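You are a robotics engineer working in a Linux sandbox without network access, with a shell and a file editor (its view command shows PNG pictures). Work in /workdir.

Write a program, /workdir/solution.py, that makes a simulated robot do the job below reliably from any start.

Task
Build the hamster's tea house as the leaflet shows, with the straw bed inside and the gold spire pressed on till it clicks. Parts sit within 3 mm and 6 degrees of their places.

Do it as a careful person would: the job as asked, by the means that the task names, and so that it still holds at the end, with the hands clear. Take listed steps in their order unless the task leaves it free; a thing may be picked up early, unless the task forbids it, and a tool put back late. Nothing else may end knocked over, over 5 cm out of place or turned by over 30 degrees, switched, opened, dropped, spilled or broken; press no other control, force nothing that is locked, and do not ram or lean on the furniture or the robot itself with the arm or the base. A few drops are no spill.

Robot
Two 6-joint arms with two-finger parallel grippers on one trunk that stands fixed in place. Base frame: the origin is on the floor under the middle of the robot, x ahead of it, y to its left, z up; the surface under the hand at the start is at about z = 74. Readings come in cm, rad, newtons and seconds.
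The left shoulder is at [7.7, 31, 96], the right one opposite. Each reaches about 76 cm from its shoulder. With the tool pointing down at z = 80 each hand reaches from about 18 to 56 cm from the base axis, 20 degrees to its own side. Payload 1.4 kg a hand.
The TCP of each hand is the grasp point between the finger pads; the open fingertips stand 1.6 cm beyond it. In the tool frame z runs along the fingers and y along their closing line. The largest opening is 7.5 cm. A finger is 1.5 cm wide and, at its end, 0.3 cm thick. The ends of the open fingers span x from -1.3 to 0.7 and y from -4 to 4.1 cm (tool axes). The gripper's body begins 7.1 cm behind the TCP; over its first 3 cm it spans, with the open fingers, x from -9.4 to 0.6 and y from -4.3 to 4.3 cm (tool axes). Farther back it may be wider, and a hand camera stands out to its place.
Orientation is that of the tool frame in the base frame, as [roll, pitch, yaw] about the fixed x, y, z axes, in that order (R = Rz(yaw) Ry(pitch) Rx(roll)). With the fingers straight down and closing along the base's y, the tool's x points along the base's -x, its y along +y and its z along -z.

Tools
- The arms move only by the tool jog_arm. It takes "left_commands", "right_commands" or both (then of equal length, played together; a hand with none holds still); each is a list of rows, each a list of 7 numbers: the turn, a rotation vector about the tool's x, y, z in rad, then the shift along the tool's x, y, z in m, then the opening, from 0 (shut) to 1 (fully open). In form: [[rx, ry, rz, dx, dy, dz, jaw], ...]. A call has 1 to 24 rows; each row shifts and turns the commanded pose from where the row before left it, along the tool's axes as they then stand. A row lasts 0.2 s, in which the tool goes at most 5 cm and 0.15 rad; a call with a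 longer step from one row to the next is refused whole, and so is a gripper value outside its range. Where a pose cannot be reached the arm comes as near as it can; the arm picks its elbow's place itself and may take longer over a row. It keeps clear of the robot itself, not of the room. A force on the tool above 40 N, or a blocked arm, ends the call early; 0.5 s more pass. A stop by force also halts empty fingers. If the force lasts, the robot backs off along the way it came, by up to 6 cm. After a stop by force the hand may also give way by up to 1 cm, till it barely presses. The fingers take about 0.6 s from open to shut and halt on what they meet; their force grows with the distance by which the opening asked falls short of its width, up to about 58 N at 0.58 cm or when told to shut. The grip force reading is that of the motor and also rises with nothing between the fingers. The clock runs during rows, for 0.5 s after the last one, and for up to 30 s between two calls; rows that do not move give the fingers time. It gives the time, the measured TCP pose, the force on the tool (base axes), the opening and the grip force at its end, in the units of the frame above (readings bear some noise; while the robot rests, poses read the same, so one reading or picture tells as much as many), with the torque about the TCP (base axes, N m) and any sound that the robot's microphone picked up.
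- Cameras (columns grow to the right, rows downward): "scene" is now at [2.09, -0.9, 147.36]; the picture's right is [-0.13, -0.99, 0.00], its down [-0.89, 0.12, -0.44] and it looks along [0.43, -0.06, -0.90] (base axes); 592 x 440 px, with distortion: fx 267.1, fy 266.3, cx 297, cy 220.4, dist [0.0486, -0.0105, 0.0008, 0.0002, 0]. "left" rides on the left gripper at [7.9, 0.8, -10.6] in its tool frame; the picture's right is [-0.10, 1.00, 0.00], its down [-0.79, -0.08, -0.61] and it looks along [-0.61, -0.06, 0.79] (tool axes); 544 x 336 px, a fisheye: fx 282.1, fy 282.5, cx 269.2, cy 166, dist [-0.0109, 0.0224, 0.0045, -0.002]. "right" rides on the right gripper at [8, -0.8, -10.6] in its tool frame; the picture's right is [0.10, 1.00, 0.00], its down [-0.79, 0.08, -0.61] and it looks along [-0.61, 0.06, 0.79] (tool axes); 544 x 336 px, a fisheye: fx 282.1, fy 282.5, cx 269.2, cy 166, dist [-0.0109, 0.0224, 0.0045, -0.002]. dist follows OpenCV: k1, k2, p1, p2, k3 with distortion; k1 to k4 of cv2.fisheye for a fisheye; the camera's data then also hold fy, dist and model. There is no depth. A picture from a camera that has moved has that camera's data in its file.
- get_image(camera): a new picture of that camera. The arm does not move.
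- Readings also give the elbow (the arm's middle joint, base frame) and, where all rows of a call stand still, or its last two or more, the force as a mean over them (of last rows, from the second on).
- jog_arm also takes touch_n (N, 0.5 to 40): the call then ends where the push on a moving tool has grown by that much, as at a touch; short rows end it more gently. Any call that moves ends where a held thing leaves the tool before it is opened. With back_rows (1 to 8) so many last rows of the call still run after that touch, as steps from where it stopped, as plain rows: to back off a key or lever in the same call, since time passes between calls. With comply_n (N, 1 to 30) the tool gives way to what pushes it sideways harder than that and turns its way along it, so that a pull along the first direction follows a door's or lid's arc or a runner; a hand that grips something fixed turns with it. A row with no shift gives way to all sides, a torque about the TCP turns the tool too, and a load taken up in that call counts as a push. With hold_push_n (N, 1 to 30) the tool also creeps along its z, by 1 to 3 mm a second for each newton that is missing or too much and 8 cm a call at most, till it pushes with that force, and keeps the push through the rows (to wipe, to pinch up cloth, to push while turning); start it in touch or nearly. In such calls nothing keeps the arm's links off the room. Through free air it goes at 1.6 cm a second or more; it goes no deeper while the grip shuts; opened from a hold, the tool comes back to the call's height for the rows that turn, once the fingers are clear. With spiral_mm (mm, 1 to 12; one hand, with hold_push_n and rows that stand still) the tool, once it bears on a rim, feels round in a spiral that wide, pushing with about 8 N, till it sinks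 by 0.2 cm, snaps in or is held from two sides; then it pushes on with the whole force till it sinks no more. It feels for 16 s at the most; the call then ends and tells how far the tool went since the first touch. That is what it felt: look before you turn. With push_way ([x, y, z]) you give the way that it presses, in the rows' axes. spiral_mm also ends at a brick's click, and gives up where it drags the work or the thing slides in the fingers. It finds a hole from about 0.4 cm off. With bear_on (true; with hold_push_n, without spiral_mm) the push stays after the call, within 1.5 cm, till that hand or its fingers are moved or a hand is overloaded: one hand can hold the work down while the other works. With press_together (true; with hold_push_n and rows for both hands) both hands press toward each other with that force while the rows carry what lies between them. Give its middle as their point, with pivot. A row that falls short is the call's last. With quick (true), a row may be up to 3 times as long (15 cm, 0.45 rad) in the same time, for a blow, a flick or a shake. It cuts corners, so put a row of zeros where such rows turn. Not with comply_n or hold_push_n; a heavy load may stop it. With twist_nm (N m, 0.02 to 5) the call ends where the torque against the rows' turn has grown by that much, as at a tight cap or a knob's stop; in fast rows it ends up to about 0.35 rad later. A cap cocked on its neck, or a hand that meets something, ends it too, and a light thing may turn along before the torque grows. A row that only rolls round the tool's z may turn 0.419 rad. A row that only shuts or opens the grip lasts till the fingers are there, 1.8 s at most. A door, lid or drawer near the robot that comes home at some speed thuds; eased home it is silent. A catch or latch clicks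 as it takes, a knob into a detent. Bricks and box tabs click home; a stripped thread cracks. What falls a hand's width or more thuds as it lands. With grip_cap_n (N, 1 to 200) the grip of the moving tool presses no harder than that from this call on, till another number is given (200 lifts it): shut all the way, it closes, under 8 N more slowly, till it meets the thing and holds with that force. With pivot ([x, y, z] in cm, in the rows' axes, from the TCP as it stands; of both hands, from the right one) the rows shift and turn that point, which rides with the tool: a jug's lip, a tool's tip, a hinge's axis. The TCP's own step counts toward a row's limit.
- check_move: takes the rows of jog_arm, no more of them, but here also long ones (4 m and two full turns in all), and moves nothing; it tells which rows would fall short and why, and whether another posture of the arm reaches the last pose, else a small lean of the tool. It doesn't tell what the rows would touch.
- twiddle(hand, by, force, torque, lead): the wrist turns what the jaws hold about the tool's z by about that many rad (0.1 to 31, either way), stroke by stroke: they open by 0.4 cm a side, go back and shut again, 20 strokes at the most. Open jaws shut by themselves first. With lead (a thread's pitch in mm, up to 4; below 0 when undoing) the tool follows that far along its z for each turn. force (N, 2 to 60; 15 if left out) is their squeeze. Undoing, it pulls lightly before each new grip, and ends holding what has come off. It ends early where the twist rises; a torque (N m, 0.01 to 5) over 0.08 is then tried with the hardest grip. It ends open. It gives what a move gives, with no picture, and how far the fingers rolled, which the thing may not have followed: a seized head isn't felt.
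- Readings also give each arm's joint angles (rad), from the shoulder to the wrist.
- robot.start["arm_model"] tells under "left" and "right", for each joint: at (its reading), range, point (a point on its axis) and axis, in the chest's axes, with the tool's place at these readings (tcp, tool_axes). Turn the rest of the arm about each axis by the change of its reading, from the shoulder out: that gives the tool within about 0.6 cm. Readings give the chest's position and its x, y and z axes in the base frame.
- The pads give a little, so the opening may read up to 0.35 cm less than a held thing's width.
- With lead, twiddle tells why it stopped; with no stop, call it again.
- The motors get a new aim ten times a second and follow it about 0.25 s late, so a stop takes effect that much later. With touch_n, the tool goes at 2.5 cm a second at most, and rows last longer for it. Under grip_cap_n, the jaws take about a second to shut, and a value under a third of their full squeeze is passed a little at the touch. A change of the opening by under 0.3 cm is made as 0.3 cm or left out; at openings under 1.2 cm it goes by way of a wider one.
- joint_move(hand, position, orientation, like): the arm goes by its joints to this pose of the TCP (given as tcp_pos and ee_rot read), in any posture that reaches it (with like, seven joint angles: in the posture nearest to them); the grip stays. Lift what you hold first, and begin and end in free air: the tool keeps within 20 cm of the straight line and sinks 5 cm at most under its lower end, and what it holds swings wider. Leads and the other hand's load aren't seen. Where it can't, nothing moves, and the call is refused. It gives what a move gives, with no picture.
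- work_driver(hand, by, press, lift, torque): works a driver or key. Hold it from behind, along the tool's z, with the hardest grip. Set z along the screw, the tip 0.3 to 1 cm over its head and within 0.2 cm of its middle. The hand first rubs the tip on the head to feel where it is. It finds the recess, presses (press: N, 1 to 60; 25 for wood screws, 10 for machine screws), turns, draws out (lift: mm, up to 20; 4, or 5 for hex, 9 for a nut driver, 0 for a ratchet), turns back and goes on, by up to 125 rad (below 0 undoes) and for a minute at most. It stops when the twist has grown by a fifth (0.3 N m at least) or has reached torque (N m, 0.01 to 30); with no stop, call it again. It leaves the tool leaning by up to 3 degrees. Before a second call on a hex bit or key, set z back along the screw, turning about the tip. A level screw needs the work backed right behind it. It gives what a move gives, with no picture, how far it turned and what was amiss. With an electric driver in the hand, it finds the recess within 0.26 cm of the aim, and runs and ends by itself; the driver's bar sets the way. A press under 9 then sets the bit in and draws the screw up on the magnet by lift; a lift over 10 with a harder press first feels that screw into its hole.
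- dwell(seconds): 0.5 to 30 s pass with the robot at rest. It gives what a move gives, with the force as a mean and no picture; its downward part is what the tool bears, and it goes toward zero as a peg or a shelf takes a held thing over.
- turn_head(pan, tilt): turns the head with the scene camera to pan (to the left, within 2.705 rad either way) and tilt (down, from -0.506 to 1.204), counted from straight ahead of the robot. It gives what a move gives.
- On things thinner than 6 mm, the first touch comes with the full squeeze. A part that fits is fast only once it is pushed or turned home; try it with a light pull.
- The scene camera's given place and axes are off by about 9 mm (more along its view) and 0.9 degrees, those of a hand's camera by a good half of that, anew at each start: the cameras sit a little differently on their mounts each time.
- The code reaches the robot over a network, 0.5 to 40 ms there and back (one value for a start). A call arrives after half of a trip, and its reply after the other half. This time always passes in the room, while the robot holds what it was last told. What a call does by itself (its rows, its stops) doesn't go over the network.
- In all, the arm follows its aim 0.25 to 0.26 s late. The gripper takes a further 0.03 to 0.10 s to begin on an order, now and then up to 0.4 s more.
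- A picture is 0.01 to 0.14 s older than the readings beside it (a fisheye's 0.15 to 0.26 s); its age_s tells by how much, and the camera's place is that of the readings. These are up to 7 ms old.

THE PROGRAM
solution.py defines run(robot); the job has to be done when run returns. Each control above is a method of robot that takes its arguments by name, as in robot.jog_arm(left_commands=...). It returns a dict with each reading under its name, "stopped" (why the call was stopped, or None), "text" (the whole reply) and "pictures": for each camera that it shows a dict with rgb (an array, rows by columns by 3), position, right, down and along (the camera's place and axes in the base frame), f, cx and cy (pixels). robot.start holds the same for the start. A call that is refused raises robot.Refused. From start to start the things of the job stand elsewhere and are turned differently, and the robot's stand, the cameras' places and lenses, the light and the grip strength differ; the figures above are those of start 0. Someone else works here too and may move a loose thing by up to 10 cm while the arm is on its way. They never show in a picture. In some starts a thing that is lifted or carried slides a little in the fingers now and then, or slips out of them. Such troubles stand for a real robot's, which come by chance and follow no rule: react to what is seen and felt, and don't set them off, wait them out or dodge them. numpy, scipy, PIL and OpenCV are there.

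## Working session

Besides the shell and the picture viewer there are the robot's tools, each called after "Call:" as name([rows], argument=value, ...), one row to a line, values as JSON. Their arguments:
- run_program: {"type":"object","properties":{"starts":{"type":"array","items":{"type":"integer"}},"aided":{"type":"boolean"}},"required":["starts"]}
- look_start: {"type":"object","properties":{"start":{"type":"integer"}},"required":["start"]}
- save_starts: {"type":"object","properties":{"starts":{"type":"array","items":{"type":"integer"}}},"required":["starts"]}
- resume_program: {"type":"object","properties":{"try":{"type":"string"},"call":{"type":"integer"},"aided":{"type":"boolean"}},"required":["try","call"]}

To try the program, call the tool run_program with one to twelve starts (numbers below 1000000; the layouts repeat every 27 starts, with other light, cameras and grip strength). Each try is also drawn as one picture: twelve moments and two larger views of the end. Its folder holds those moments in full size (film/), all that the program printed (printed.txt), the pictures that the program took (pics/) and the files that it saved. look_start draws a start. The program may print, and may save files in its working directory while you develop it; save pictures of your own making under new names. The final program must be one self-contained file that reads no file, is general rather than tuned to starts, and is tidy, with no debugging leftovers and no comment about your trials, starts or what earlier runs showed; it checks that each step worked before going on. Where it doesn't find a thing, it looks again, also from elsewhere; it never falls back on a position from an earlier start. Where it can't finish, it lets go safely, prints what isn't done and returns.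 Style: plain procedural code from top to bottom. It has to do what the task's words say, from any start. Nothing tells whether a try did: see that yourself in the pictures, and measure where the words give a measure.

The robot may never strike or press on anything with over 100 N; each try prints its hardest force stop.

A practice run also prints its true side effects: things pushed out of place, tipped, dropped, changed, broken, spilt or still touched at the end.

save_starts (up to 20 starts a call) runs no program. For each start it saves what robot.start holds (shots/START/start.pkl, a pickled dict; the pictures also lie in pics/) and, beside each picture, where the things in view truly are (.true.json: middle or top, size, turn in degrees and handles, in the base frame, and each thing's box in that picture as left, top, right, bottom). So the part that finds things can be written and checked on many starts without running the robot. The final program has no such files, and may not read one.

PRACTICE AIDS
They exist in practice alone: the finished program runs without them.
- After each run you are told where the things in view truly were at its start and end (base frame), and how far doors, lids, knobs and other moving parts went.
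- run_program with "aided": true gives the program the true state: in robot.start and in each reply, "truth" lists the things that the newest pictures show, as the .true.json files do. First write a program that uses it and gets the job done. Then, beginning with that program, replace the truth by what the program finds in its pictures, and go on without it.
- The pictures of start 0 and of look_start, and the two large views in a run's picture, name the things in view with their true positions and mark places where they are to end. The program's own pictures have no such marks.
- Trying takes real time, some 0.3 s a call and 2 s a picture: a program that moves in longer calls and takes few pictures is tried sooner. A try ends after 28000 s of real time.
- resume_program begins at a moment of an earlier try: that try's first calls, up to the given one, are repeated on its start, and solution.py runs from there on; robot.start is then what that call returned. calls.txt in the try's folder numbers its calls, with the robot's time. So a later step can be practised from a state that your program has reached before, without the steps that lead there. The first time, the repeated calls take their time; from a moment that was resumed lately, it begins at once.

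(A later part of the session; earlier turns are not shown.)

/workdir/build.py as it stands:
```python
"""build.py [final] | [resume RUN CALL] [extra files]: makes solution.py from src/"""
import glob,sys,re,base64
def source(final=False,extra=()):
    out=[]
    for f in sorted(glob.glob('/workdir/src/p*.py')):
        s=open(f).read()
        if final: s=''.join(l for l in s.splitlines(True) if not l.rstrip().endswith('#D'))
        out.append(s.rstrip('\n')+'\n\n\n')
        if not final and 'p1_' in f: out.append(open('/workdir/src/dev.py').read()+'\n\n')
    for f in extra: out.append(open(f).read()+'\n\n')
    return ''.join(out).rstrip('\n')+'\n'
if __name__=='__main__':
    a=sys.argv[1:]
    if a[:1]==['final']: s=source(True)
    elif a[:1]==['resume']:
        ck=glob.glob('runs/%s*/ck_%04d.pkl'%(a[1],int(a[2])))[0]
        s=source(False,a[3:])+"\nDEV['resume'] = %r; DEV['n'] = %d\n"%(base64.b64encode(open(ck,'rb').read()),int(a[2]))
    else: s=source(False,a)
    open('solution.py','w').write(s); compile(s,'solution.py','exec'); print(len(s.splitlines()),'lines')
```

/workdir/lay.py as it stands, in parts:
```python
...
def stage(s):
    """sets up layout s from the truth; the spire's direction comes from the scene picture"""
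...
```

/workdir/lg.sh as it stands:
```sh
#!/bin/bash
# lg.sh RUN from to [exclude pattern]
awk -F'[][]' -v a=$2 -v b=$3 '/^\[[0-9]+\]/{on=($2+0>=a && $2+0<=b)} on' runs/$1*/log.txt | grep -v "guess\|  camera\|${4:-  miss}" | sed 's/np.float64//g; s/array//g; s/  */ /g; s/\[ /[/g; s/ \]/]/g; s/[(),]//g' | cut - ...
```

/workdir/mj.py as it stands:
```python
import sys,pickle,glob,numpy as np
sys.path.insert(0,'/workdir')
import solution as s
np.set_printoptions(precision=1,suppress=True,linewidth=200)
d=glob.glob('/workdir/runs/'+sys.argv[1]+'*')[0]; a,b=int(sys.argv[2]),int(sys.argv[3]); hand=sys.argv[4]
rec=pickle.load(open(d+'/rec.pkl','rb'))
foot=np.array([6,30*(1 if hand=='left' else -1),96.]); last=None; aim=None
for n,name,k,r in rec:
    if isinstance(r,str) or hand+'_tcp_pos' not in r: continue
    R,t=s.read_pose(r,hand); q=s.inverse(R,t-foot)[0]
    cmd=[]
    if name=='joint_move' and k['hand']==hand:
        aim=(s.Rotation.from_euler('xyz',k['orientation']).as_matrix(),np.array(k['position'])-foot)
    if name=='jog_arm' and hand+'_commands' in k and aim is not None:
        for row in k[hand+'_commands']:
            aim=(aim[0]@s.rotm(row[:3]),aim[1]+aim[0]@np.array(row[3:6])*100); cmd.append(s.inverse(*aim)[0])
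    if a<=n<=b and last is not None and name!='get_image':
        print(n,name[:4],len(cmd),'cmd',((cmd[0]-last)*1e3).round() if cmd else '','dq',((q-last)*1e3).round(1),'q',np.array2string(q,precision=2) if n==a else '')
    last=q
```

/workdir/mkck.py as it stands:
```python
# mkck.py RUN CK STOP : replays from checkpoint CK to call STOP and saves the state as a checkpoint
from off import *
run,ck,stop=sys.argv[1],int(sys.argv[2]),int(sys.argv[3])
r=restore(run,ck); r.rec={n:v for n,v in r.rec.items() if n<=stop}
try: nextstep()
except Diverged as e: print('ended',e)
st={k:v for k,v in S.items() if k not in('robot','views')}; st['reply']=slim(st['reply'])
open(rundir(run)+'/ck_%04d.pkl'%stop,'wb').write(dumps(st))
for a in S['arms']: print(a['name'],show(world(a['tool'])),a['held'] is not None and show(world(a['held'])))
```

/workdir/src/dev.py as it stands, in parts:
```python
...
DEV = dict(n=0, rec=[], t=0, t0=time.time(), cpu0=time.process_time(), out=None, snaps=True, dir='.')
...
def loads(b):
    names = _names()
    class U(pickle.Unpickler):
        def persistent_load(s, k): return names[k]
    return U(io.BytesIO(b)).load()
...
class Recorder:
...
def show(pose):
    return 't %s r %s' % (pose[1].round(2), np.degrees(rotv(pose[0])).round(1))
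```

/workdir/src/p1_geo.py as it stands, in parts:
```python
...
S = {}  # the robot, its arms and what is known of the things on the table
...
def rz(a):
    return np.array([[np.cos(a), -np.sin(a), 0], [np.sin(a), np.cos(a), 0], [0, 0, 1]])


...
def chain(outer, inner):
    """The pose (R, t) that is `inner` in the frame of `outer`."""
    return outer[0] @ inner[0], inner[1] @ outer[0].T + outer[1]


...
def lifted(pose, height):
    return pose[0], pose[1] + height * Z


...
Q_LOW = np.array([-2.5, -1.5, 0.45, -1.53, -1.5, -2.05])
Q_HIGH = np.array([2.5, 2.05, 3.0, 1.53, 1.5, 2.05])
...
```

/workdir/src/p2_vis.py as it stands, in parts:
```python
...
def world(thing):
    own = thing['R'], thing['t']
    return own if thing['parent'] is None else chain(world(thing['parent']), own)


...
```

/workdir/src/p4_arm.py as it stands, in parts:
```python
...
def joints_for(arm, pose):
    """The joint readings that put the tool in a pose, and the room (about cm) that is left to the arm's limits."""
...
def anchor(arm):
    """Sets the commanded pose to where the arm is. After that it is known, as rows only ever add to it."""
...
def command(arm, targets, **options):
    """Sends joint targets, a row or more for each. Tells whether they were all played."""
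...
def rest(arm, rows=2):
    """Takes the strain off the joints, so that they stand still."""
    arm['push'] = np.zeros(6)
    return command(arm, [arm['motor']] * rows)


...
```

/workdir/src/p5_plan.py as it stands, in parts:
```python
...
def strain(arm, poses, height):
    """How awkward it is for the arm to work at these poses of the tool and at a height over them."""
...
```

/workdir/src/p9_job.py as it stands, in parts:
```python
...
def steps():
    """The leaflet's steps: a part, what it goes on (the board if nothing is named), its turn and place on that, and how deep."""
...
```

```bash
cd /workdir && cat > t15.py <<'E'
from lay import *
for s in map(int,sys.argv[1:]):
    F,out=stage(s); st=steps()
    for part,base,yaw,at,depth in st[:8]: part['R'],part['t']=rz(yaw),np.array(at,float)
    part,base,yaw,at,depth=st[8]; sort=part['kind']; turns,points,_,dis=sort['holds']
    print('layout',s,F)
    for arm in S['arms']:
        for name,pose,h in (('holder',world(part),4),('seat',(np.eye(3),np.array(at)+2*Z),7.2),('seat180',(rz(np.pi),np.array(at)+2*Z),7.2)):
            poses=chain(pose,(turns,points)); c=strain(arm,poses,h); q,sp=joints_for(arm,lifted(poses,h))
            o=[]
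            for k in np.flatnonzero(c<np.inf):
                if abs(abs(points[k][1])-3.15)<.01 or points[k][1]==0: o.append('%s%.0f@%.0f:%.0f'%('A' if turns[k][0,1]>0 else 'B',np.degrees(np.arctan2(turns[k][1,2],-turns[k][2,2])),points[k][1],c[k]))
            print(arm['name'],name,' '.join(o[:60]))
E
python3 t15.py 2 9
```

```text
layout 2 [52.3, 6.0]
left holder A15@3:2 A22@3:2 A30@3:2 A37@3:3 A45@3:4 B52@3:4 B45@3:3 B37@3:2
left seat A-75@-3:6 A-67@-3:5 B-52@-3:4 B-60@-3:5 A-75@0:6 A-67@0:5 A-60@0:5 B-45@0:4 B-52@0:4 B-60@0:4 B-67@0:6 A-75@3:6 A-67@3:5 B-45@3:4 B-52@3:4 B-60@3:5 B-67@3:6 B-75@3:7
left seat180 A45@-3:4 A52@-3:4 A60@-3:5 A67@-3:6 A75@-3:7 B75@-3:6 B67@-3:5 A45@0:4 A52@0:4 A60@0:4 A67@0:6 B75@0:6 B67@0:5 B60@0:5 A52@3:4 A60@3:5 B75@3:6 B67@3:5
right holder 
right seat B75@-3:6 B67@-3:5 B75@0:6 B67@0:6 B75@3:6
right seat180 A-75@-3:6 A-75@0:6 A-67@0:6 A-75@3:6 A-67@3:5
layout 9 [47.3, -9.0]
left holder A0@-3:0 A7@-3:1 A-75@-3:6 A-67@-3:4 A-60@-3:3 A-52@-3:2 A-45@-3:1 A-37@-3:1 A-30@-3:0 A-22@-3:-0 A-15@-3:-0 A-7@-3:-0 B0@-3:0 B-7@-3:0 B-15@-3:0 B-22@-3:1 B-30@-3:1 B-37@-3:2 B-45@-3:2 B-52@-3:3 B-60@-3:4 B-67@-3:6 B-75@-3:7 B22@-3:1 B15@-3:-0 B7@-3:0 A0@0:0 A7@0:0 A15@0:1 A-67@0:5 A-60@0:3 A-52@0:2 A-45@0:1 A-37@0:1 A-30@0:0 A-22@0:0 A-15@0:-0 A-7@0:-0 B0@0:0 B-7@0:0 B-15@0:0 B-22@0:1 B-30@0:1 B-37@0:2 B-45@0:2 B-52@0:3 B-60@0:4 B-67@0:6 B30@0:1 B22@0:0 B15@0:-0 B7@0:0 A0@3:0 A7@3:0 A15@3:0 A22@3:1 A30@3:2 A-67@3:6 A-60@3:3 A-52@3:2
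left seat A-75@-3:6 A-67@-3:4 A-60@-3:4 A-75@0:6 A-67@0:4 A-60@0:3 A-75@3:6 A-67@3:4 A-60@3:3 A-52@3:3
left seat180 B75@-3:6 B67@-3:4 B60@-3:3 B52@-3:3 B75@0:6 B67@0:4 B60@0:3 B75@3:6 B67@3:4 B60@3:4
right holder B75@-3:6 B67@-3:5 B75@0:6
right seat A7@-3:1 A15@-3:0 A22@-3:1 A30@-3:1 A37@-3:2 A45@-3:2 A52@-3:3 A60@-3:4 A67@-3:6 A75@-3:7 B75@-3:6 B67@-3:4 B60@-3:3 B52@-3:2 B45@-3:1 B37@-3:1 B30@-3:1 B22@-3:1 A15@0:1 A22@0:1 A30@0:1 A37@0:2 A45@0:2 A52@0:3 A60@0:4 A67@0:6 A75@0:7 B75@0:6 B67@0:4 B60@0:3 B52@0:2 B45@0:1 B37@0:1 B30@0:1 A15@3:1 A22@3:1 A30@3:1 A37@3:2 A45@3:2 A52@3:3 A60@3:4 A67@3:6 B75@3:6 B67@3:4 B60@3:3 B52@3:2 B45@3:1 B37@3:1
right seat180 A-75@-3:6 A-67@-3:4 A-60@-3:3 A-52@-3:2 A-45@-3:1 A-37@-3:1 B-15@-3:1 B-22@-3:1 B-30@-3:1 B-37@-3:2 B-45@-3:2 B-52@-3:3 B-60@-3:4 B-67@-3:6 A-75@0:6 A-67@0:4 A-60@0:3 A-52@0:2 A-45@0:1 A-37@0:1 A-30@0:1 B-15@0:1 B-22@0:1 B-30@0:1 B-37@0:2 B-45@0:2 B-52@0:3 B-60@0:4 B-67@0:6 B-75@0:7 A-75@3:6 A-67@3:4 A-60@3:3 A-52@3:2 A-45@3:1 A-37@3:1 A-30@3:1 A-22@3:1 B-7@3:1 B-15@3:0 B-22@3:1 B-30@3:1 B-37@3:2 B-45@3:2 B-52@3:3 B-60@3:4 B-67@3:6 B-75@3:7
```

```bash
cd /workdir && cat > t15.py <<'E'
from lay import *
F,out=stage(2); st=steps()
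for part,base,yaw,at,depth in st[:8]: part['R'],part['t']=rz(yaw),np.array(at,float)
part,base,yaw,at,depth=st[8]; sort=part['kind']; arm=S['arms'][0]
for closing in (X,-X):
  for lean in (30,35,40,45,50,55):
    along=np.array([0,np.sin(np.radians(lean)),-np.cos(np.radians(lean))]); R=np.array([np.cross(closing,along),closing,along]).T
    o='%s %d: '%('A' if closing[0]>0 else 'B',lean)
    for y in (-3.15,0,3.15):
        h=(R,np.array([0,y,6.2])-0.35*along)
        def sp(pose):
            q,s=joints_for(arm,chain(pose,h)); return '%.1f'%s+('(j%d)'%(np.argmin(np.minimum(q-Q_LOW,Q_HIGH-q))+1) if abs(20*np.minimum(q-Q_LOW,Q_HIGH-q).min()-s)<1e-6 else '')
        o+=' | y%.0f hold %s %s seat %s %s'%(y,sp(world(part)),sp(lifted(world(part),4)),sp((rz(np.pi),np.array(at)+2*Z)),sp((rz(np.pi),np.array(at)+9.2*Z)))
    print(o)
E
python3 t15.py; ./lg.sh 018_start56 600 1300 "  miss\|follow\|widen\|look \|  lower \|part wall\|line up" 150
```

```text
A 30:  | y-3 hold -0.9(j3) -4.2(j3) seat 0.8 -4.2(j3) | y0 hold 0.9 -0.0(j3) seat 0.5 -4.2(j3) | y3 hold 1.4 0.8 seat -4.2(j3) -4.2(j3)
A 35:  | y-3 hold -4.2(j3) -4.2(j3) seat 1.2 -4.2(j3) | y0 hold 0.7 -1.2(j3) seat 1.0 -4.2(j3) | y3 hold 1.3 0.8 seat 0.5 -4.2(j3)
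A 40:  | y-3 hold -4.2(j3) -4.2(j3) seat 1.5 -1.8(j3) | y0 hold 0.4 -4.2(j3) seat 1.4 -4.2(j3) | y3 hold 1.1 0.7 seat 1.1 -4.2(j3)
A 45:  | y-3 hold -4.2(j3) -4.2(j3) seat 1.8 0.5 | y0 hold -3.4(j3) -4.2(j3) seat 1.8 0.5 | y3 hold 0.9 0.6 seat 1.6 0.4
A 50:  | y-3 hold -4.2(j3) -4.2(j3) seat 2.1 1.0 | y0 hold -4.2(j3) -4.2(j3) seat 2.2 1.1 | y3 hold 0.6 0.3 seat 2.1 1.0
A 55:  | y-3 hold -4.2(j3) -4.2(j3) seat 2.3 1.4 | y0 hold -4.2(j3) -4.2(j3) seat 2.5 1.6 | y3 hold -1.1(j3) -2.3(j3) seat 2.5 1.7
B 30:  | y-3 hold 0.9 -4.2(j3) seat -4.2(j3) -4.2(j3) | y0 hold 1.2 -0.5(j3) seat -4.2(j3) -4.3 | y3 hold 1.3 0.1(j3) seat -4.2(j3) -5.2
B 35:  | y-3 hold 0.8 -4.2(j3) seat -4.2(j3) -4.2(j3) | y0 hold 1.2 -0.3(j3) seat -4.2(j3) -4.2(j3) | y3 hold 1.4 0.5 seat -4.2(j3) -4.2
B 40:  | y-3 hold 0.5 -4.2(j3) seat -4.2(j3) -4.2(j3) | y0 hold 1.1 -0.6(j3) seat -4.2(j3) -4.2(j3) | y3 hold 1.5 0.6 seat -4.2(j3) -4.2(j3)
B 45:  | y-3 hold -0.4(j3) -4.2(j3) seat 0.6 -4.2(j3) | y0 hold 0.9 -1.6(j3) seat -0.7(j3) -4.2(j3) | y3 hold 1.4 0.6 seat -4.2(j3) -4.2(j3)
B 50:  | y-3 hold -4.2(j3) -4.2(j3) seat 1.1 -4.2(j3) | y0 hold 0.7 -4.2(j3) seat 0.9 -4.2(j3) | y3 hold 1.4 0.6 seat 0.4 -4.2(j3)
B 55:  | y-3 hold -4.2(j3) -4.6(j4) seat 1.7 -4.2(j3) | y0 hold 0.3 -4.2(j3) seat 1.6 -4.2(j3) | y3 hold 1.2 0.5 seat 1.3 -4.2(j3)
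[608] grasp miss [0.1 -0.04 0.08 -0.01 -0.01 0.]
[609] gap 0.35 force 32.50
[612] watch t [-23.82 -6.95 23.65] r [-18. 136.3 7.]
[692] lowered 8.43 [0.04 0.01 -8.43 0.79 -0.6 0.11]
[734] lowered 9.76 [-0.09 0.08 -9.76 -0.08 0.25 0.06]
[867] lowered 10.38 [-0.43 0.23 -10.38 1.02 1.76 -0.08]
[953] lowered 7.56 [0.06 0.07 -7.56 0.62 1.36 -0.29]
[993] lowered 9.54 [-0.29 0.12 -9.54 0.59 0.81 -0.02]
[1067] lowered 7.81 [0.36 -0.13 -7.81 -2.02 -1.32 0.04]
[1143] lowered 6.65 [0.01 0.28 -6.65 1.7 -0.57 0.36]
[1186] lowered 9.83 [-0.14 0.03 -9.83 -0.37 0.74 -0.08]
[1190] TROUBLE the wall does not go in
[1194] watch t [-20.37 -5.76 18.03] r [-16.6 126.4 8.2]
[1281] lowered 0.10 [-0.01 0.03 -0.1 -1.47 -0.75 0.23]
[1287] placed 0.75 [0. -0. 0.01 0.01 0.03 0.39]
[1287] ===== step 8 wall robot t 1364.70 real 2936.26 cpu 146.53
[1287] plan left 17.38 open 2.56 lean 15.00 t [5.2 33.06 6.54] r [-119.3 -119.3 -15.7] to t [-0.8 21.5 0.] r [0. 0. 0.] 1.0 0.0
[1297] grasp miss [-0.01 0. -0.09 0.01 -0.01 -0.]
[1298] gap 0.31 force 32.80
[1300] watch t [-17.13 3.4 12.18] r [-49.5 119.5 24.5]
```

```bash
cd /workdir && ./lg.sh 018_start56 595 600 "  miss\|follow\|widen\|look " 150 | grep plan; ./lg.sh 018_start56 612 695 "follow\|widen\|look \|part wall" 130 | head -120;  python3 mj.py 018_start56 620 690 left
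```

```text
[599] plan left 0.31 open 2.56 lean 22.50 t [-0.8 21.63 6.52] r [114.9 114.9 -22.9] to t [-2.7 0. 1.2] r [0. 0. 0.] 7.2 0
[612] watch t [-23.82 -6.95 23.65] r [-18. 136.3 7.]
[616] line up True 0 [0.04 0.2 -0.68 -0.35 0.72 0.59]
[616] miss [1.1 1. -3.4 -1. -0. 0.7] step [9. 15. 0. -3. -11. 0.] push [0. 0. 0. 0. 0. 0.]
[617] miss [-0.1 3.1 -0.8 -0.1 0.4 0.8] step [9. 3. 0. 7. 0. 0.] push [0. 0. 0. 0. 0. 0.]
[618] miss [-1.2 1.8 -2.7 -0.2 0.1 0.5] step [4. 11. 0. 8. 0. 0.] push [0. 0. 0. 0. 0. 0.]
[619] miss [-1.7 -0.4 -2.2 -0.4 -0.3 0.] step [-2. 9. 0. 5. 0. 0.] push [0. 0. 0. 0. 0. 0.]
[620] miss [-0.5 -0.8 -0.1 -0.6 -0.7 0.1] step [0. 0. 0. 0. 0. 0.] push [0. 0. 0. 0. 0. 0.]
[623] line up True 1 [0.01 -0.04 0. -0.45 -0.51 0.14]
[623] miss [0.1 -0.3 0. -0.3 -0.3 0.1] step [0. 0. 0. 0. 0. 0.] push [0. 0. 0. 0. 0. 0.]
[623] line up False 0 [0.12 -0.09 -0.95 -0.71 -1.05 0.14]
[623] miss [3.1 -1.9 -4.7 -1.7 -3. 0.2] step [0. -59. 150. -113. 0. 0.] push [0. 0. 0. 0. 0. 0.]
[624] miss [1.6 -1.2 2.9 -0.3 -0.1 0.2] step [0. -12. 0. -7. 0. 0.] push [0. 0. 0. 0. 0. 0.]
[625] miss [0.6 0. 2.3 -0.2 0.2 0.2] step [0. -10. 0. 0. 0. 0.] push [0. 0. 0. 0. 0. 0.]
[626] miss [1.8 -0.2 2.4 -0.3 -0.1 0.3] step [0. -10. 0. -6. 3. 0.] push [0. 0. 0. 0. 0. 0.]
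[627] miss [-0.9 0.3 0.3 -0.5 0.5 0.3] step [0. 0. 0. 0. 0. 0.] push [0. 0. 0. 0. 0. 0.]
[630] line up False 1 [-0.12 -0.44 -0.06 -2.93 0.6 0.19]
[630] miss [-1.2 -4.9 -0.2 -2. 0.4 0.2] step [15. 3. 0. -3. -52. 0.] push [0. 0. 0. 0. 0. 0.]
[630] miss [-1.9 -7.4 -0.3 -2.3 0.4 0.2] step [15. 3. 0. -3. -52. 0.] push [0. 0. 0. 0. 0. 0.]
[631] miss [0.5 0.3 1.1 -0.5 -0.5 0.] step [0. -5. 0. 0. 0. 0.] push [0. 0. 0. 0. 0. 0.]
[632] miss [-0.1 0.6 0.5 -0.5 -0.5 0.] step [0. 0. 0. 0. 0. 0.] push [0. 0. 0. 0. 0. 0.]
[635] line up False 2 [-0.09 -0.16 -0.01 -0.56 -0.71 -0.21]
[635] miss [-0.9 -1.8 -0. -0.4 -0.5 -0.2] step [0. 0. 0. 0. -8. 0.] push [0. 0. 0. 0. 0. 0.]
[635] miss [-1.4 -2.7 -0.1 -0.4 -0.6 -0.3] step [0. 0. 0. 0. -8. 0.] push [0. 0. 0. 0. 0. 0.]
[636] miss [0.7 -1.3 -0.1 -0.3 -0.8 -0.2] step [0. 0. 0. -3. -2. 0.] push [0. 0. 0. 0. 0. 0.]
[637] miss [-1.1 -0.2 -1.6 -0.2 -0.7 -0.1] step [-2. 7. 0. 2. 2. 0.] push [0. 0. 0. 0. 0. 0.]
[638] miss [1.1 -2.6 0.4 -0.5 -0.9 -0.1] step [-2. 0. 0. -4. -2. 0.] push [0. 0. 0. 0. 0. 0.]
[639] miss [-0.6 -0. -0.7 -0.4 -0.7 -0.] step [0. 0. 0. 0. 0. 0.] push [0. 0. 0. 0. 0. 0.]
[642] line up False 3 [0.06 0.32 -0.44 -0.48 -0.73 0.4]
[642] miss [1.7 3.1 -1.5 -0.5 -0.8 0.3] step [0. -46. 103. -74. 14. 5.] push [0. 0. 0. 0. 0. 0.]
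[642] miss [2.5 4.7 -2.2 -0.5 -0.9 0.5] step [0. -46. 103. -73. 14. 5.] push [0. 0. 0. 0. 0. 0.]
[643] miss [-0.5 4.5 -0.7 -0.2 0.1 0.] step [0. 0. 0. 5. 10. 0.] push [0. 0. 0. 0. 0. 0.]
[644] miss [2.4 2.5 -0.8 -0.4 -0.1 0.] step [0. 0. 0. -2. 8. 0.] push [0. 0. 0. 0. 0. 0.]
[645] miss [-1.5 0. -1.1 -0.7 0.2 -0.2] step [0. 5. 0. 3. -2. 0.] push [0. 0. 0. 0. 0. 0.]
[646] miss [2.6 -0.3 0.9 -0.7 -0.1 -0.1] step [0. -4. 0. -4. 2. 0.] push [0. 0. 0. 0. 0. 0.]
[647] miss [0.1 -1.7 -2.7 -0.9 0.1 -0.2] step [0. 11. 0. -1. -4. 0.] push [0. 0. 0. 0. 0. 0.]
[648] miss [-0.3 0.5 2.5 -0.7 0.1 -0.1] step [0. -10. 0. 0. 0. 0.] push [0. 0. 0. 0. 0. 0.]
[649] miss [1.9 0.4 0.8 -0.8 -0.1 -0.1] step [8. -3. 0. -1. -16. -9.] push [0. 0. 0. 0. 0. 0.]
[650] miss [-2.2 5.5 -1.8 -0.3 0.3 0.6] step [8. 7. 0. 9. -8. 0.] push [0. 0. 0. 0. 0. 0.]
[651] miss [4.6 0. 0.9 -0.3 -0.6 0.5] step [0. -3. 0. -9. 6. 6.] push [0. 0. 0. 0. 0. 0.]
[652] miss [4. -2.6 -2.4 -0.6 -0.6 -0.3] step [0. 11. 0. -8. -2. -5.] push [0. 0. 0. 0. 0. 0.]
[653] miss [1.1 -0.4 -0.1 -0.4 -0.4 0.1] step [0. 0. 0. -2. 0. 0.] push [0. 0. 0. 0. 0. 0.]
[657] line up False 4 [-0.4 0.06 -0.75 0.99 0.1 -0.08]
[657] miss [-2.9 -0.1 -2.5 0.4 -0.5 -0.1] step [-10. 14. 0. 7. 16. 0.] push [0. 0. 0. 0. 0. 0.]
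[657] miss [-4.3 -0.2 -3.7 0.5 -0.5 -0.1] step [-10. 14. 0. 6. 16. 4.] push [0. 0. 0. 0. 0. 0.]
[658] miss [2.3 0.3 -1.1 -0.2 -0.8 0.3] step [0. 5. 0. -5. 4. 0.] push [0. 0. 0. 0. 0. 0.]
[659] miss [-1.4 4.6 -2.7 -0.1 -0.6 0.4] step [0. 10. 0. 6. 9. 4.] push [0. 0. 0. 0. 0. 0.]
[660] miss [2.8 1. -1.4 -0.6 -1. 0.1] step [0. 6. 0. -4. 5. 0.] push [0. 0. 0. 0. 0. 0.]
[661] miss [-2.7 2.7 -2.5 -0.6 -0.7 0.] step [0. -51. 115. -72. 3. 0.] push [0. 0. 0. 0. 0. 0.]
[662] miss [-0.6 -0.9 1.8 -0.4 0.3 -0.] step [0. -7. 0. 0. -3. 0.] push [0. 0. 0. 0. 0. 0.]
[663] miss [-0. -0.4 1.7 -0.3 0.2 -0.] step [0. -7. 0. 0. 0. 0.] push [0. 0. 0. 0. 0. 0.]
[664] miss [0.8 -0.3 0.5 -0.3 0. -0.] step [0. 0. 0. 0. 0. 0.] push [0. 0. 0. 0. 0. 0.]
[667] line up False 5 [-0.19 0.34 -0.84 0.92 0.7 0.08]
[667] miss [-0.3 2.9 -2.8 0.3 -0.1 0.1] step [0. 17. 0. 5. 9. 0.] push [0. 0. 0. 0. 0. 0.]
[667] miss [-0.5 4.4 -4.2 0.4 -0.1 0.1] step [0. 17. 0. 5. 9. 0.] push [0. 0. 0. 0. 0. 0.]
[668] miss [-0.3 2.7 -3.8 0.1 -0.4 0.] step [0. 15. 0. 3. 6. 0.] push [0. 0. 0. 0. 0. 0.]
[669] miss [0.6 -0.5 -2.8 -0.3 -0.6 -0.1] step [0. 12. 0. 0. 0. 0.] push [0. 0. 0. 0. 0. 0.]
[670] miss [0. -0.3 -1.5 -0.4 -0.8 -0.1] step [0. 6. 0. 0. 0. 0.] push [0. 0. 0. 0. 0. 0.]
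[671] miss [0.1 -0.4 -4.4 -0.6 -1. -0.1] step [0. -44. 119. -81. 0. 0.] push [0. 0. 0. 0. 0. 0.]
[672] miss [0.5 -0.6 2.8 -0.1 -0.1 -0.1] step [0. -12. 0. 0. 0. 0.] push [0. 0. 0. 0. 0. 0.]
[673] miss [0.9 -0.8 1.4 -0.1 -0.2 -0.1] step [0. -6. 0. -2. 0. 0.] push [0. 0. 0. 0. 0. 0.]
[674] miss [-1.3 0.1 -1.9 -0.2 -0.2 -0.1] step [0. 8. 0. 3. -1. 0.] push [0. 0. 0. 0. 0. 0.]
[675] miss [1.8 -0.2 -0.2 -0.2 -0.5 -0.] step [0. 0. 0. -3. 2. 0.] push [0. 0. 0. 0. 0. 0.]
[676] miss [-2.2 0.6 -1.5 -0.2 -0.2 -0.1] step [0. 6. 0. 5. -1. 0.] push [0. 0. 0. 0. 0. 0.]
[677] miss [2. -1. -1.6 -0.4 -0.7 -0.1] step [0. 7. 0. -4. 0. 0.] push [0. 0. 0. 0. 0. 0.]
[678] miss [-1.9 0.9 -1.7 -0.2 -0.5 -0.1] step [0. 7. 0. 4. 0. 0.] push [0. 0. 0. 0. 0. 0.]
[682] lower 7.61 [0.07 0.01 -7.61 0.21 -0.64 -0.02] F [-2.2 1.3 -0.8]
[682] miss [2.5 -0.1 -2.8 0.1 -0.4 -0.] step [0. 3. 0. -3. 1. 0.] push [0. 0. 0. 0. 0. 0.]
[683] lower 7.90 [-0.22 0.05 -7.9 0.23 -0.12 -0.05] F [-7.8 3.4 -2.5]
[683] miss [-4.7 1. -2.8 0.1 -0.1 -0.] step [0. 3. 0. 6. -2. 0.] push [0. 0. 0. 0. 0. 0.]
[684] lower 8.05 [0.08 0. -8.05 0.2 -0.64 -0.02] F [-8.5 3.9 -2.6]
[684] miss [2.7 -0.3 -2.8 0.1 -0.4 -0.] step [0. 3. 0. -3. 1. 0.] push [0. 0. 0. 0. 0. 0.]
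[685] lower 8.13 [-0.2 0.05 -8.13 0.23 -0.12 -0.05] F [-0.7 0.5 0.6]
[685] miss [-4.4 0.8 -2.8 0.1 -0.1 -0.] step [0. 3. 0. 6. -2. 0.] push [0. 0. 0. 0. 0. 0.]
[686] lower 8.12 [0.06 0.01 -8.12 0.21 -0.63 -0.02] F [-4.0 2.5 -2.1]
[686] miss [2.1 -0. -2.8 0.1 -0.4 -0.] step [0. 3. 0. -2. 1. 0.] push [0. 0. 0. 0. 0. 0.]
[687] lower 8.31 [-0.12 0.03 -8.31 0.18 -0.35 -0.04] F [-8.0 3.5 -4.0]
[687] miss [-2.4 0.5 -2.8 0.1 -0.3 -0.] step [0. 3. 0. 4. -1. 0.] push [0. 0. 0. 0. 0. 0.]
[688] lower 8.46 [-0.09 0.11 -8.46 0.38 -0.38 -0.04] F [-9.0 3.5 -3.7]
[688] miss [-1.6 2.3 -2.8 0.2 -0.3 -0.] step [0. 3. 0. 4. 2. -3.] push [0. 0. 0. 0. 0. 0.]
[692] lowered 8.43 [0.04 0.01 -8.43 0.79 -0.6 0.11]
620 jog_ 2 cmd [-32.  51.   1.  18.  -0.  -0.] dq [-7.5  8.5  2.   5.8  1.6  0.5] q [-0.46  0.93  0.7   1.36 -0.36 -1.06]
621 jog_ 3 cmd [ 0. -0.  0.  0. -0. -0.] dq [-1.3  0.5 -0.9  0.7 -0.1 -0.7] q 
624 jog_ 6 cmd [  3. -67.  83. -68.  -1.   0.] dq [   1.   -49.5  146.7 -106.7   -1.8    0.3] q 
625 jog_ 2 cmd [ -0. -76.  -0. -52.  -0.   0.] dq [-2.2 -2.2 -1.8 -4.9  1.3  0.5] q 
626 jog_ 2 cmd [ -0. -76.  -0.   0.   0.   0.] dq [-0.5  0.3 -2.6  5.9 -1.9 -0.8] q 
627 jog_ 2 cmd [  0. -82.   0. -56.  27.   0.] dq [ -1.3  -1.6 -14.8   1.    8.1   2. ] q 
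628 jog_ 3 cmd [ 0. -0.  0.  0.  0. -0.] dq [ 0.7 -0.4  0.   3.6 -0.5 -0.8] q 
631 jog_ 6 cmd [ 21.   4.   3.  -2. -36.  -0.] dq [ 18.1  16.2  -4.1  -1.  -47.2  -0.7] q 
632 jog_ 2 cmd [  0. -88.   0.  -0.   0.   0.] dq [-0.2 -3.7 -4.9  3.1  0.6  1.3] q 
633 jog_ 3 cmd [ 0. -0.  1. -0. -0. -0.] dq [ -0.2   1.4 -10.6   8.    0.7  -1.2] q 
636 jog_ 2 cmd [ -0.  -0.   0.  -0. -42.   0.] dq [-0.5 -0.4 -0.3  2.5 -6.7 -0.5] q 
637 jog_ 2 cmd [  0.  -0.   1. -54. -30.  -0.] dq [ -0.7   2.3 -11.2   4.   -0.7  -1.1] q 
638 jog_ 2 cmd [-31.  47.  -0.  13.  24.   0.] dq [-5.7  8.5 -0.6  6.6  5.9  1.8] q 
639 jog_ 2 cmd [-20.   0.  -0. -62. -34.  -0.] dq [-2.   0.  -7.7  0.1 -1.6 -0.9] q 
640 jog_ 3 cmd [-0.  0. -0.  0.  0. -0.] dq [ -0.1  -1.4 -13.1  10.    0.    0.8] q 
643 jog_ 6 cmd [  4. -61.  68. -56.  18.  18.] dq [  1.6 -39.9  84.  -64.5   6.1   6.4] q 
644 jog_ 2 cmd [ 0.  0. -0. 24. 34. -0.] dq [-0.2 -1.5  1.4  8.1  1.5 -0.1] q 
645 jog_ 2 cmd [ -0.   0.   0. -62.  36.   0.] dq [-0.4 -1.8  0.1 -6.9 10.3  1. ] q 
646 jog_ 2 cmd [  0.  53.  -0.  20. -37.  -0.] dq [-0.5 14.2 -0.1  9.7 -5.9 -0.2] q 
647 jog_ 3 cmd [  0. -90.  -0. -64.  25.  -0.] dq [ -0.6 -21.1  -4.6  -5.    8.4   0.1] q 
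648 jog_ 2 cmd [  0.  57.   1. -55. -37.   0.] dq [-0.1 31.4 -7.9  4.  -6.7 -0.1] q 
649 jog_ 2 cmd [ -0. -94.  -1.   0.  -0.   0.] dq [ -0.9 -11.7  -2.4   5.3   0.1   1.3] q 
650 jog_ 4 cmd [ 28. -35.   8. -34. -25. -26.] dq [  2.4 -10.    1.9 -12.   -8.7 -12. ] q 
651 jog_ 2 cmd [ 56.  51.   0.  31. -46.   0.] dq [ 10.9  20.9 -10.   25.8  -8.7  -3.2] q 
652 jog_ 3 cmd [  0. -82.  -0. -72.  29.  48.] dq [ -1.9 -19.5  -1.   -2.   10.3  13.2] q 
653 jog_ 2 cmd [ -0.  48.   0. -68. -37. -41.] dq [-2.2 19.1 -5.6 -1.9 -4.7 -7.9] q 
654 jog_ 2 cmd [  0.   0.  -0. -59.  -0.  -0.] dq [ -0.3  -1.1 -10.5   3.9  -0.6   0.4] q 
655 jog_ 3 cmd [ 0.  0.  0. -0.  0. -0.] dq [ -0.6  -1.6 -18.8  12.6   0.6  -0.1] q 
658 jog_ 2 cmd [-35.  42.   0.  19.  40.  38.] dq [-10.7  17.2  -9.2  17.4  11.7   2.4] q 
659 jog_ 2 cmd [  0.  22.  -1. -67.  21.   0.] dq [ -3.2   2.2 -15.3  -0.2   1.4   1.5] q 
660 jog_ 2 cmd [ 0. 36. -0. 22. 34. 37.] dq [ -1.4   9.9 -10.2  16.9   6.9   5.5] q 
661 jog_ 2 cmd [ -0.  27.   0. -66.  28.   0.] dq [  0.2   5.6 -18.1   1.3   2.6   0.1] q 
662 jog_ 6 cmd [  3. -64.  76. -57.   0.  -1.] dq [  1.9 -47.1 115.3 -72.6   5.9  -1.9] q 
663 jog_ 2 cmd [ -0. -74.   1.  -1. -38.   0.] dq [-1.3 -0.7  0.7  0.7 -3.9  0.8] q 
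664 jog_ 2 cmd [  0. -78.  -0.   0.  -0.  -0.] dq [ -0.3  -0.2 -15.3   9.3  -1.3   0.6] q 
665 jog_ 3 cmd [ 0.  0. -0. -0. -0. -0.] dq [ -0.4   0.2 -31.6  16.8  -0.2   0.2] q 
668 jog_ 2 cmd [ 0. 43. -0. 16. 34. -0.] dq [  0.3  21.  -26.1  20.5   5.6  -0.2] q 
669 jog_ 2 cmd [-0. 40. -0. 15. 31.  0.] dq [  0.6  10.8 -13.4  13.8   6.6   1.1] q 
670 jog_ 2 cmd [ 0. 38. -1.  0. -0.  0.] dq [ -0.3  19.4 -26.4  17.1   0.3  -1.3] q 
671 jog_ 2 cmd [-0. 25. -0.  0.  0.  0.] dq [ -0.4   2.9 -28.5  20.   -0.4   0.4] q 
672 jog_ 6 cmd [  3. -61.  80. -62.  -1.  -0.] dq [  1.  -27.2 102.5 -68.9  -0.   -0.4] q 
673 jog_ 2 cmd [  0. -92.   0.  -0.   0.  -0.] dq [ 0.1 -6.  -3.3  2.9  0.   0.3] q 
674 jog_ 4 cmd [ -0. -42.   6. -33.  -0.  -0.] dq [ -0.7  -4.5 -19.1   7.1   0.9   0.9] q 
675 jog_ 2 cmd [  0.  42.   1.  14. -36.  -0.] dq [ 0.5 15.8 -5.5  9.5 -4.9 -1. ] q 
676 jog_ 2 cmd [ -0.   0.  -0. -65.  27.  -0.] dq [ 0.1 -0.2 -9.9 -2.7  4.6 -1. ] q 
677 jog_ 2 cmd [ -0.  26.  -0.  22. -35.   0.] dq [  0.7   7.9 -15.8  21.9  -3.   -0.1] q 
678 jog_ 2 cmd [ -0.  26.  -0. -66.  -0.   0.] dq [-1.6  2.6 -5.3 -6.9  0.6  1.1] q 
679 jog_ 2 cmd [-0. 29. -0. 22. -0.  0.] dq [-1.5  6.6 -9.4 18.5  0.6  0.6] q 
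680 jog_ 3 cmd [ 0. -0.  0. -0. -0. -0.] dq [ 0.   0.1 -0.6  0.5  0.   0. ] q 
683 jog_ 2 cmd [  0.  21.   0. -63.  23.  -0.] dq [ -0.    4.6 -19.9   6.9   4.6  -1.6] q 
684 jog_ 2 cmd [ -0.  19.   0.  22. -37.  -0.] dq [ 1.  -0.3 -6.4 14.8 -5.7  0.7] q 
685 jog_ 2 cmd [ -0.  23.   0. -64.  24.   0.] dq [ 0.7  1.6 -5.2 -6.7  5.7 -0.7] q 
686 jog_ 2 cmd [  0.  23.   0.  25. -36.   0.] dq [-0.7  0.9 -2.  11.3 -5.7  0.7] q 
687 jog_ 2 cmd [  0.  25.   1. -61.  22.  -0.] dq [  0.5   5.5 -17.5   7.7   4.6   1.1] q 
688 jog_ 2 cmd [ -0.  23.  -0.  16. -33.   0.] dq [-0.6 -1.8 -5.9  4.7 -5.3  0.5] q 
689 jog_ 2 cmd [ -0.  30.  -0.  17.  22. -36.] dq [-0.7  3.7 -4.4 11.   5.  -5.4] q 
690 jog_ 3 cmd [-0. -0.  1. -0.  0.  0.] dq [ 0.   0.2 -0.7  0.5  0.   0. ] q 
```

```bash
cd /workdir && python3 mkck.py 018_start56 599 639 && cat > x5.py <<'E'
def run(robot):
    robot = Recorder(robot); S.update(loads(base64.b64decode(DEV['resume']))); S['robot'] = robot
    arm = S['arms'][0]
    def do(label, f):
        b = arm['motor']; f(); print(label, ((arm['motor'] - b) * 1e3).round(), S['reply']['left_contact_force'], S['reply']['left_joint angles'], arm['motor'].round(3).tolist())
    for k in range(3): do('rest', lambda: rest(arm, 3))
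    r = robot.check_move(left_commands=[[0] * 6 + [0]]); print(r['text'][:400]); print('aim', show(arm['aim']), arm['aim'][1] + arm['foot'])
    do('anchor', lambda: anchor(arm))
    for k in range(3): do('rest', lambda: rest(arm, 3))
    for j in (1, 2, 3):
        for s in (1, -1):
            for size in (0.025, 0.04):
                do('j%d %+d' % (j + 1, s * size * 1e3), lambda: command(arm, [arm['motor'] + s * size * np.eye(6)[j]] * 2))
E
python3 build.py resume 018_start56 639 x5.py
```

```text
ended (640, 'jog_arm')
left t [-2.48  0.04 15.58] r [113.9 114.8 -25.1] t [-2.53 -0.06  8.98] r [0.2 0.3 0. ]
right t [-24.11  -7.01  23.45] r [-18.3 136.4   6.8] False
1950 lines
```

Call:
resume_program(try="018_start56", call=639)

```text
start 56: the program ran to its end; ended at 774 s after 20 calls; force stops 0; side effects: house door is still touched; picture: runs/022_start56/film.png
truly, at the start (base frame, cm): straw bed block middle [36.7, 12.5, 76.0], turned -103.0 degrees; grooved corner post middle [64.1, 24.0, 80.3], turned -90.0 degrees; grooved corner post middle [64.1, 29.8, 80.3], turned -90.0 degrees; grooved corner post middle [64.1, 35.6, 80.3], turned -90.0 degrees; grooved corner post middle [64.1, 41.4, 80.3], turned -90.0 degrees; paper-paned wall middle [57.5, 36.0, 79.2], turned -90.0 degrees; round-window wall middle [44.1, 28.5, 79.2], turned -90.0 degrees; round-window wall middle [44.1, 39.5, 79.2], turned -90.0 degrees; doorway wall middle [51.5, 27.5, 79.2], turned -90.0 degrees; wide lower roof middle [58.5, -14.0, 77.1], turned -90.0 degrees; red upper storey middle [57.5, -34.7, 76.9], turned -117.0 degrees; pointed top roof middle [40.7, -16.7, 78.2], turned 86.0 degrees; veranda railing middle [49.8, -26.5, 77.5],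 turned -90.0 degrees; veranda railing middle [44.3, -26.5, 77.5], turned -90.0 degrees; gold roof spire middle [40.7, -1.1, 76.4], turned -2.0 degrees; tea house floor middle [52.3, 6.0, 76.4], turned -90.0 degrees
truly, at the end (base frame, cm): straw bed block middle [53.7, 5.9, 77.5], turned 90.0 degrees; grooved corner post middle [58.0, 0.6, 80.5], turned -91.0 degrees; grooved corner post middle [49.6, 0.6, 80.5], turned -90.0 degrees; grooved corner post middle [58.0, 11.4, 80.5], turned -90.0 degrees; grooved corner post middle [49.6, 11.4, 80.5], turned -90.0 degrees; paper-paned wall middle [57.5, 36.0, 79.2], turned -90.0 degrees; round-window wall middle [53.7, 0.6, 80.4], turned 0.0 degrees; round-window wall middle [53.9, 11.3, 80.4], turned -180.0 degrees; doorway wall middle [49.5, 4.8, 88.9], turned -90.0 degrees; wide lower roof middle [58.5, -14.0, 77.1], turned -90.0 degrees; red upper storey middle [57.5, -34.8, 76.9], turned -116.0 degrees; pointed top roof middle [40.7, -16.7, 78.2], turned 86.0 degrees; veranda railing middle [49.8, -26.5, 77.5], turned -90.0 degrees; veranda railing middle [44.3, -26.5, 77.5], turned -90.0 degrees; gold roof spire middle [40.7, -1.1, 76.4], turned -2.0 degrees; tea house floor middle [52.3, 6.0, 76.4], turned -90.0 degrees
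1, 0.6, -1.4] [0.45, 0.902, 0.0, 0.764, 1.299, 1.168, -1.061] [-0.451, 0.902, 0.764, 1.299, -0.403, -1.061]
every row is in reach
aim t [ 43.46 -24.35  -4.35] r [112.9 115.6 -27.2] [49.46  5.65 91.65]
anchor [ 0.  1. -2.  1. -0. -0.] [0.1, 0.8, 0.4] [0.45, 0.902, 0.0, 0.764, 1.299, 1.168, -1.061] [-0.451, 0.903, 0.762, 1.3, -0.403, -1.061]
rest [0. 0. 0. 0. 0. 0.] [-0.3, -0.5, 0.0] [0.45, 0.902, 0.0, 0.764, 1.299, 1.168, -1.061] [-0.451, 0.903, 0.762, 1.3, -0.403, -1.061]
rest [0. 0. 0. 0. 0. 0.] [0.6, 0.4, 0.0] [0.45, 0.902, 0.0, 0.764, 1.299, 1.168, -1.061] [-0.451, 0.903, 0.762, 1.3, -0.403, -1.061]
rest [ 0. -0.  1. -0.  0.  0.] [0.0, -0.2, 0.2] [0.45, 0.902, 0.0, 0.764, 1.299, 1.168, -1.061] [-0.451, 0.903, 0.762, 1.3, -0.403, -1.061]
j2 +25 [ 0. -2.  8. -4.  1.  3.] [-7.2, 2.8, -1.3] [0.45, 0.904, 0.0, 0.768, 1.299, 1.168, -1.061] [-0.45, 0.901, 0.77, 1.295, -0.403, -1.059]
j2 +40 [-0.  9. -1.  1. -2. -1.] [-3.9, 1.0, 1.5] [0.45, 0.911, 0.0, 0.768, 1.299, 1.166, -1.061] [-0.45, 0.91, 0.769, 1.296, -0.405, -1.06]
j2 -25 [ 0. -3. -0.  1. -1. -1.] [-1.7, 0.8, -1.9] [0.45, 0.909, 0.0, 0.766, 1.299, 1.166, -1.061] [-0.45, 0.908, 0.769, 1.297, -0.406, -1.061]
j2 -40 [ 0. -3.  4. -3.  1.  0.] [3.9, -1.1, -0.3] [0.45, 0.908, 0.0, 0.766, 1.299, 1.166, -1.061] [-0.45, 0.905, 0.773, 1.294, -0.405, -1.061]
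j3 +25 [  1.  -5.  15. -14.  -9.  -0.] [8.9, -3.0, 6.8] [0.45, 0.901, 0.0, 0.787, 1.281, 1.159, -1.061] [-0.449, 0.9, 0.788, 1.281, -0.414, -1.061]
j3 +40 [ -0.  -7.  19. -17. -17.  -0.] [8.1, -2.0, 6.4] [0.449, 0.894, 0.0, 0.805, 1.264, 1.141, -1.061] [-0.449, 0.893, 0.807, 1.263, -0.43, -1.061]
j3 -25 [-0. -1. -0. -2. -4. -0.] [-2.4, 0.7, -1.5] [0.45, 0.894, 0.0, 0.805, 1.262, 1.136, -1.061] [-0.449, 0.892, 0.807, 1.261, -0.434, -1.061]
j3 -40 [ -1.   2. -20.   1.   0.   2.] [-5.5, 2.9, -2.7] [0.45, 0.894, 0.0, 0.789, 1.262, 1.136, -1.061] [-0.451, 0.894, 0.787, 1.262, -0.434, -1.059]
j4 +25 [ 0.  2. -6. 11. -2. -2.] [2.2, -0.5, 1.2] [0.45, 0.894, 0.0, 0.785, 1.271, 1.136, -1.061] [-0.451, 0.896, 0.782, 1.273, -0.435, -1.061]
j4 +40 [-1. -2.  5. 27.  1. -0.] [-2.3, 1.1, -1.6] [0.452, 0.894, 0.0, 0.785, 1.302, 1.136, -1.061] [-0.452, 0.894, 0.786, 1.301, -0.434, -1.062]
j4 -25 [ 1. -0.  1. -1. -2. -1.] [-6.0, 2.1, -1.7] [0.452, 0.894, 0.0, 0.785, 1.3, 1.136, -1.061] [-0.451, 0.893, 0.787, 1.299, -0.436, -1.062]
j4 -40 [  0.  -0.  -0. -24.   2.   2.] [-0.6, 0.8, -0.2] [0.45, 0.894, 0.0, 0.785, 1.278, 1.136, -1.061] [-0.451, 0.893, 0.787, 1.275, -0.434, -1.06]
```

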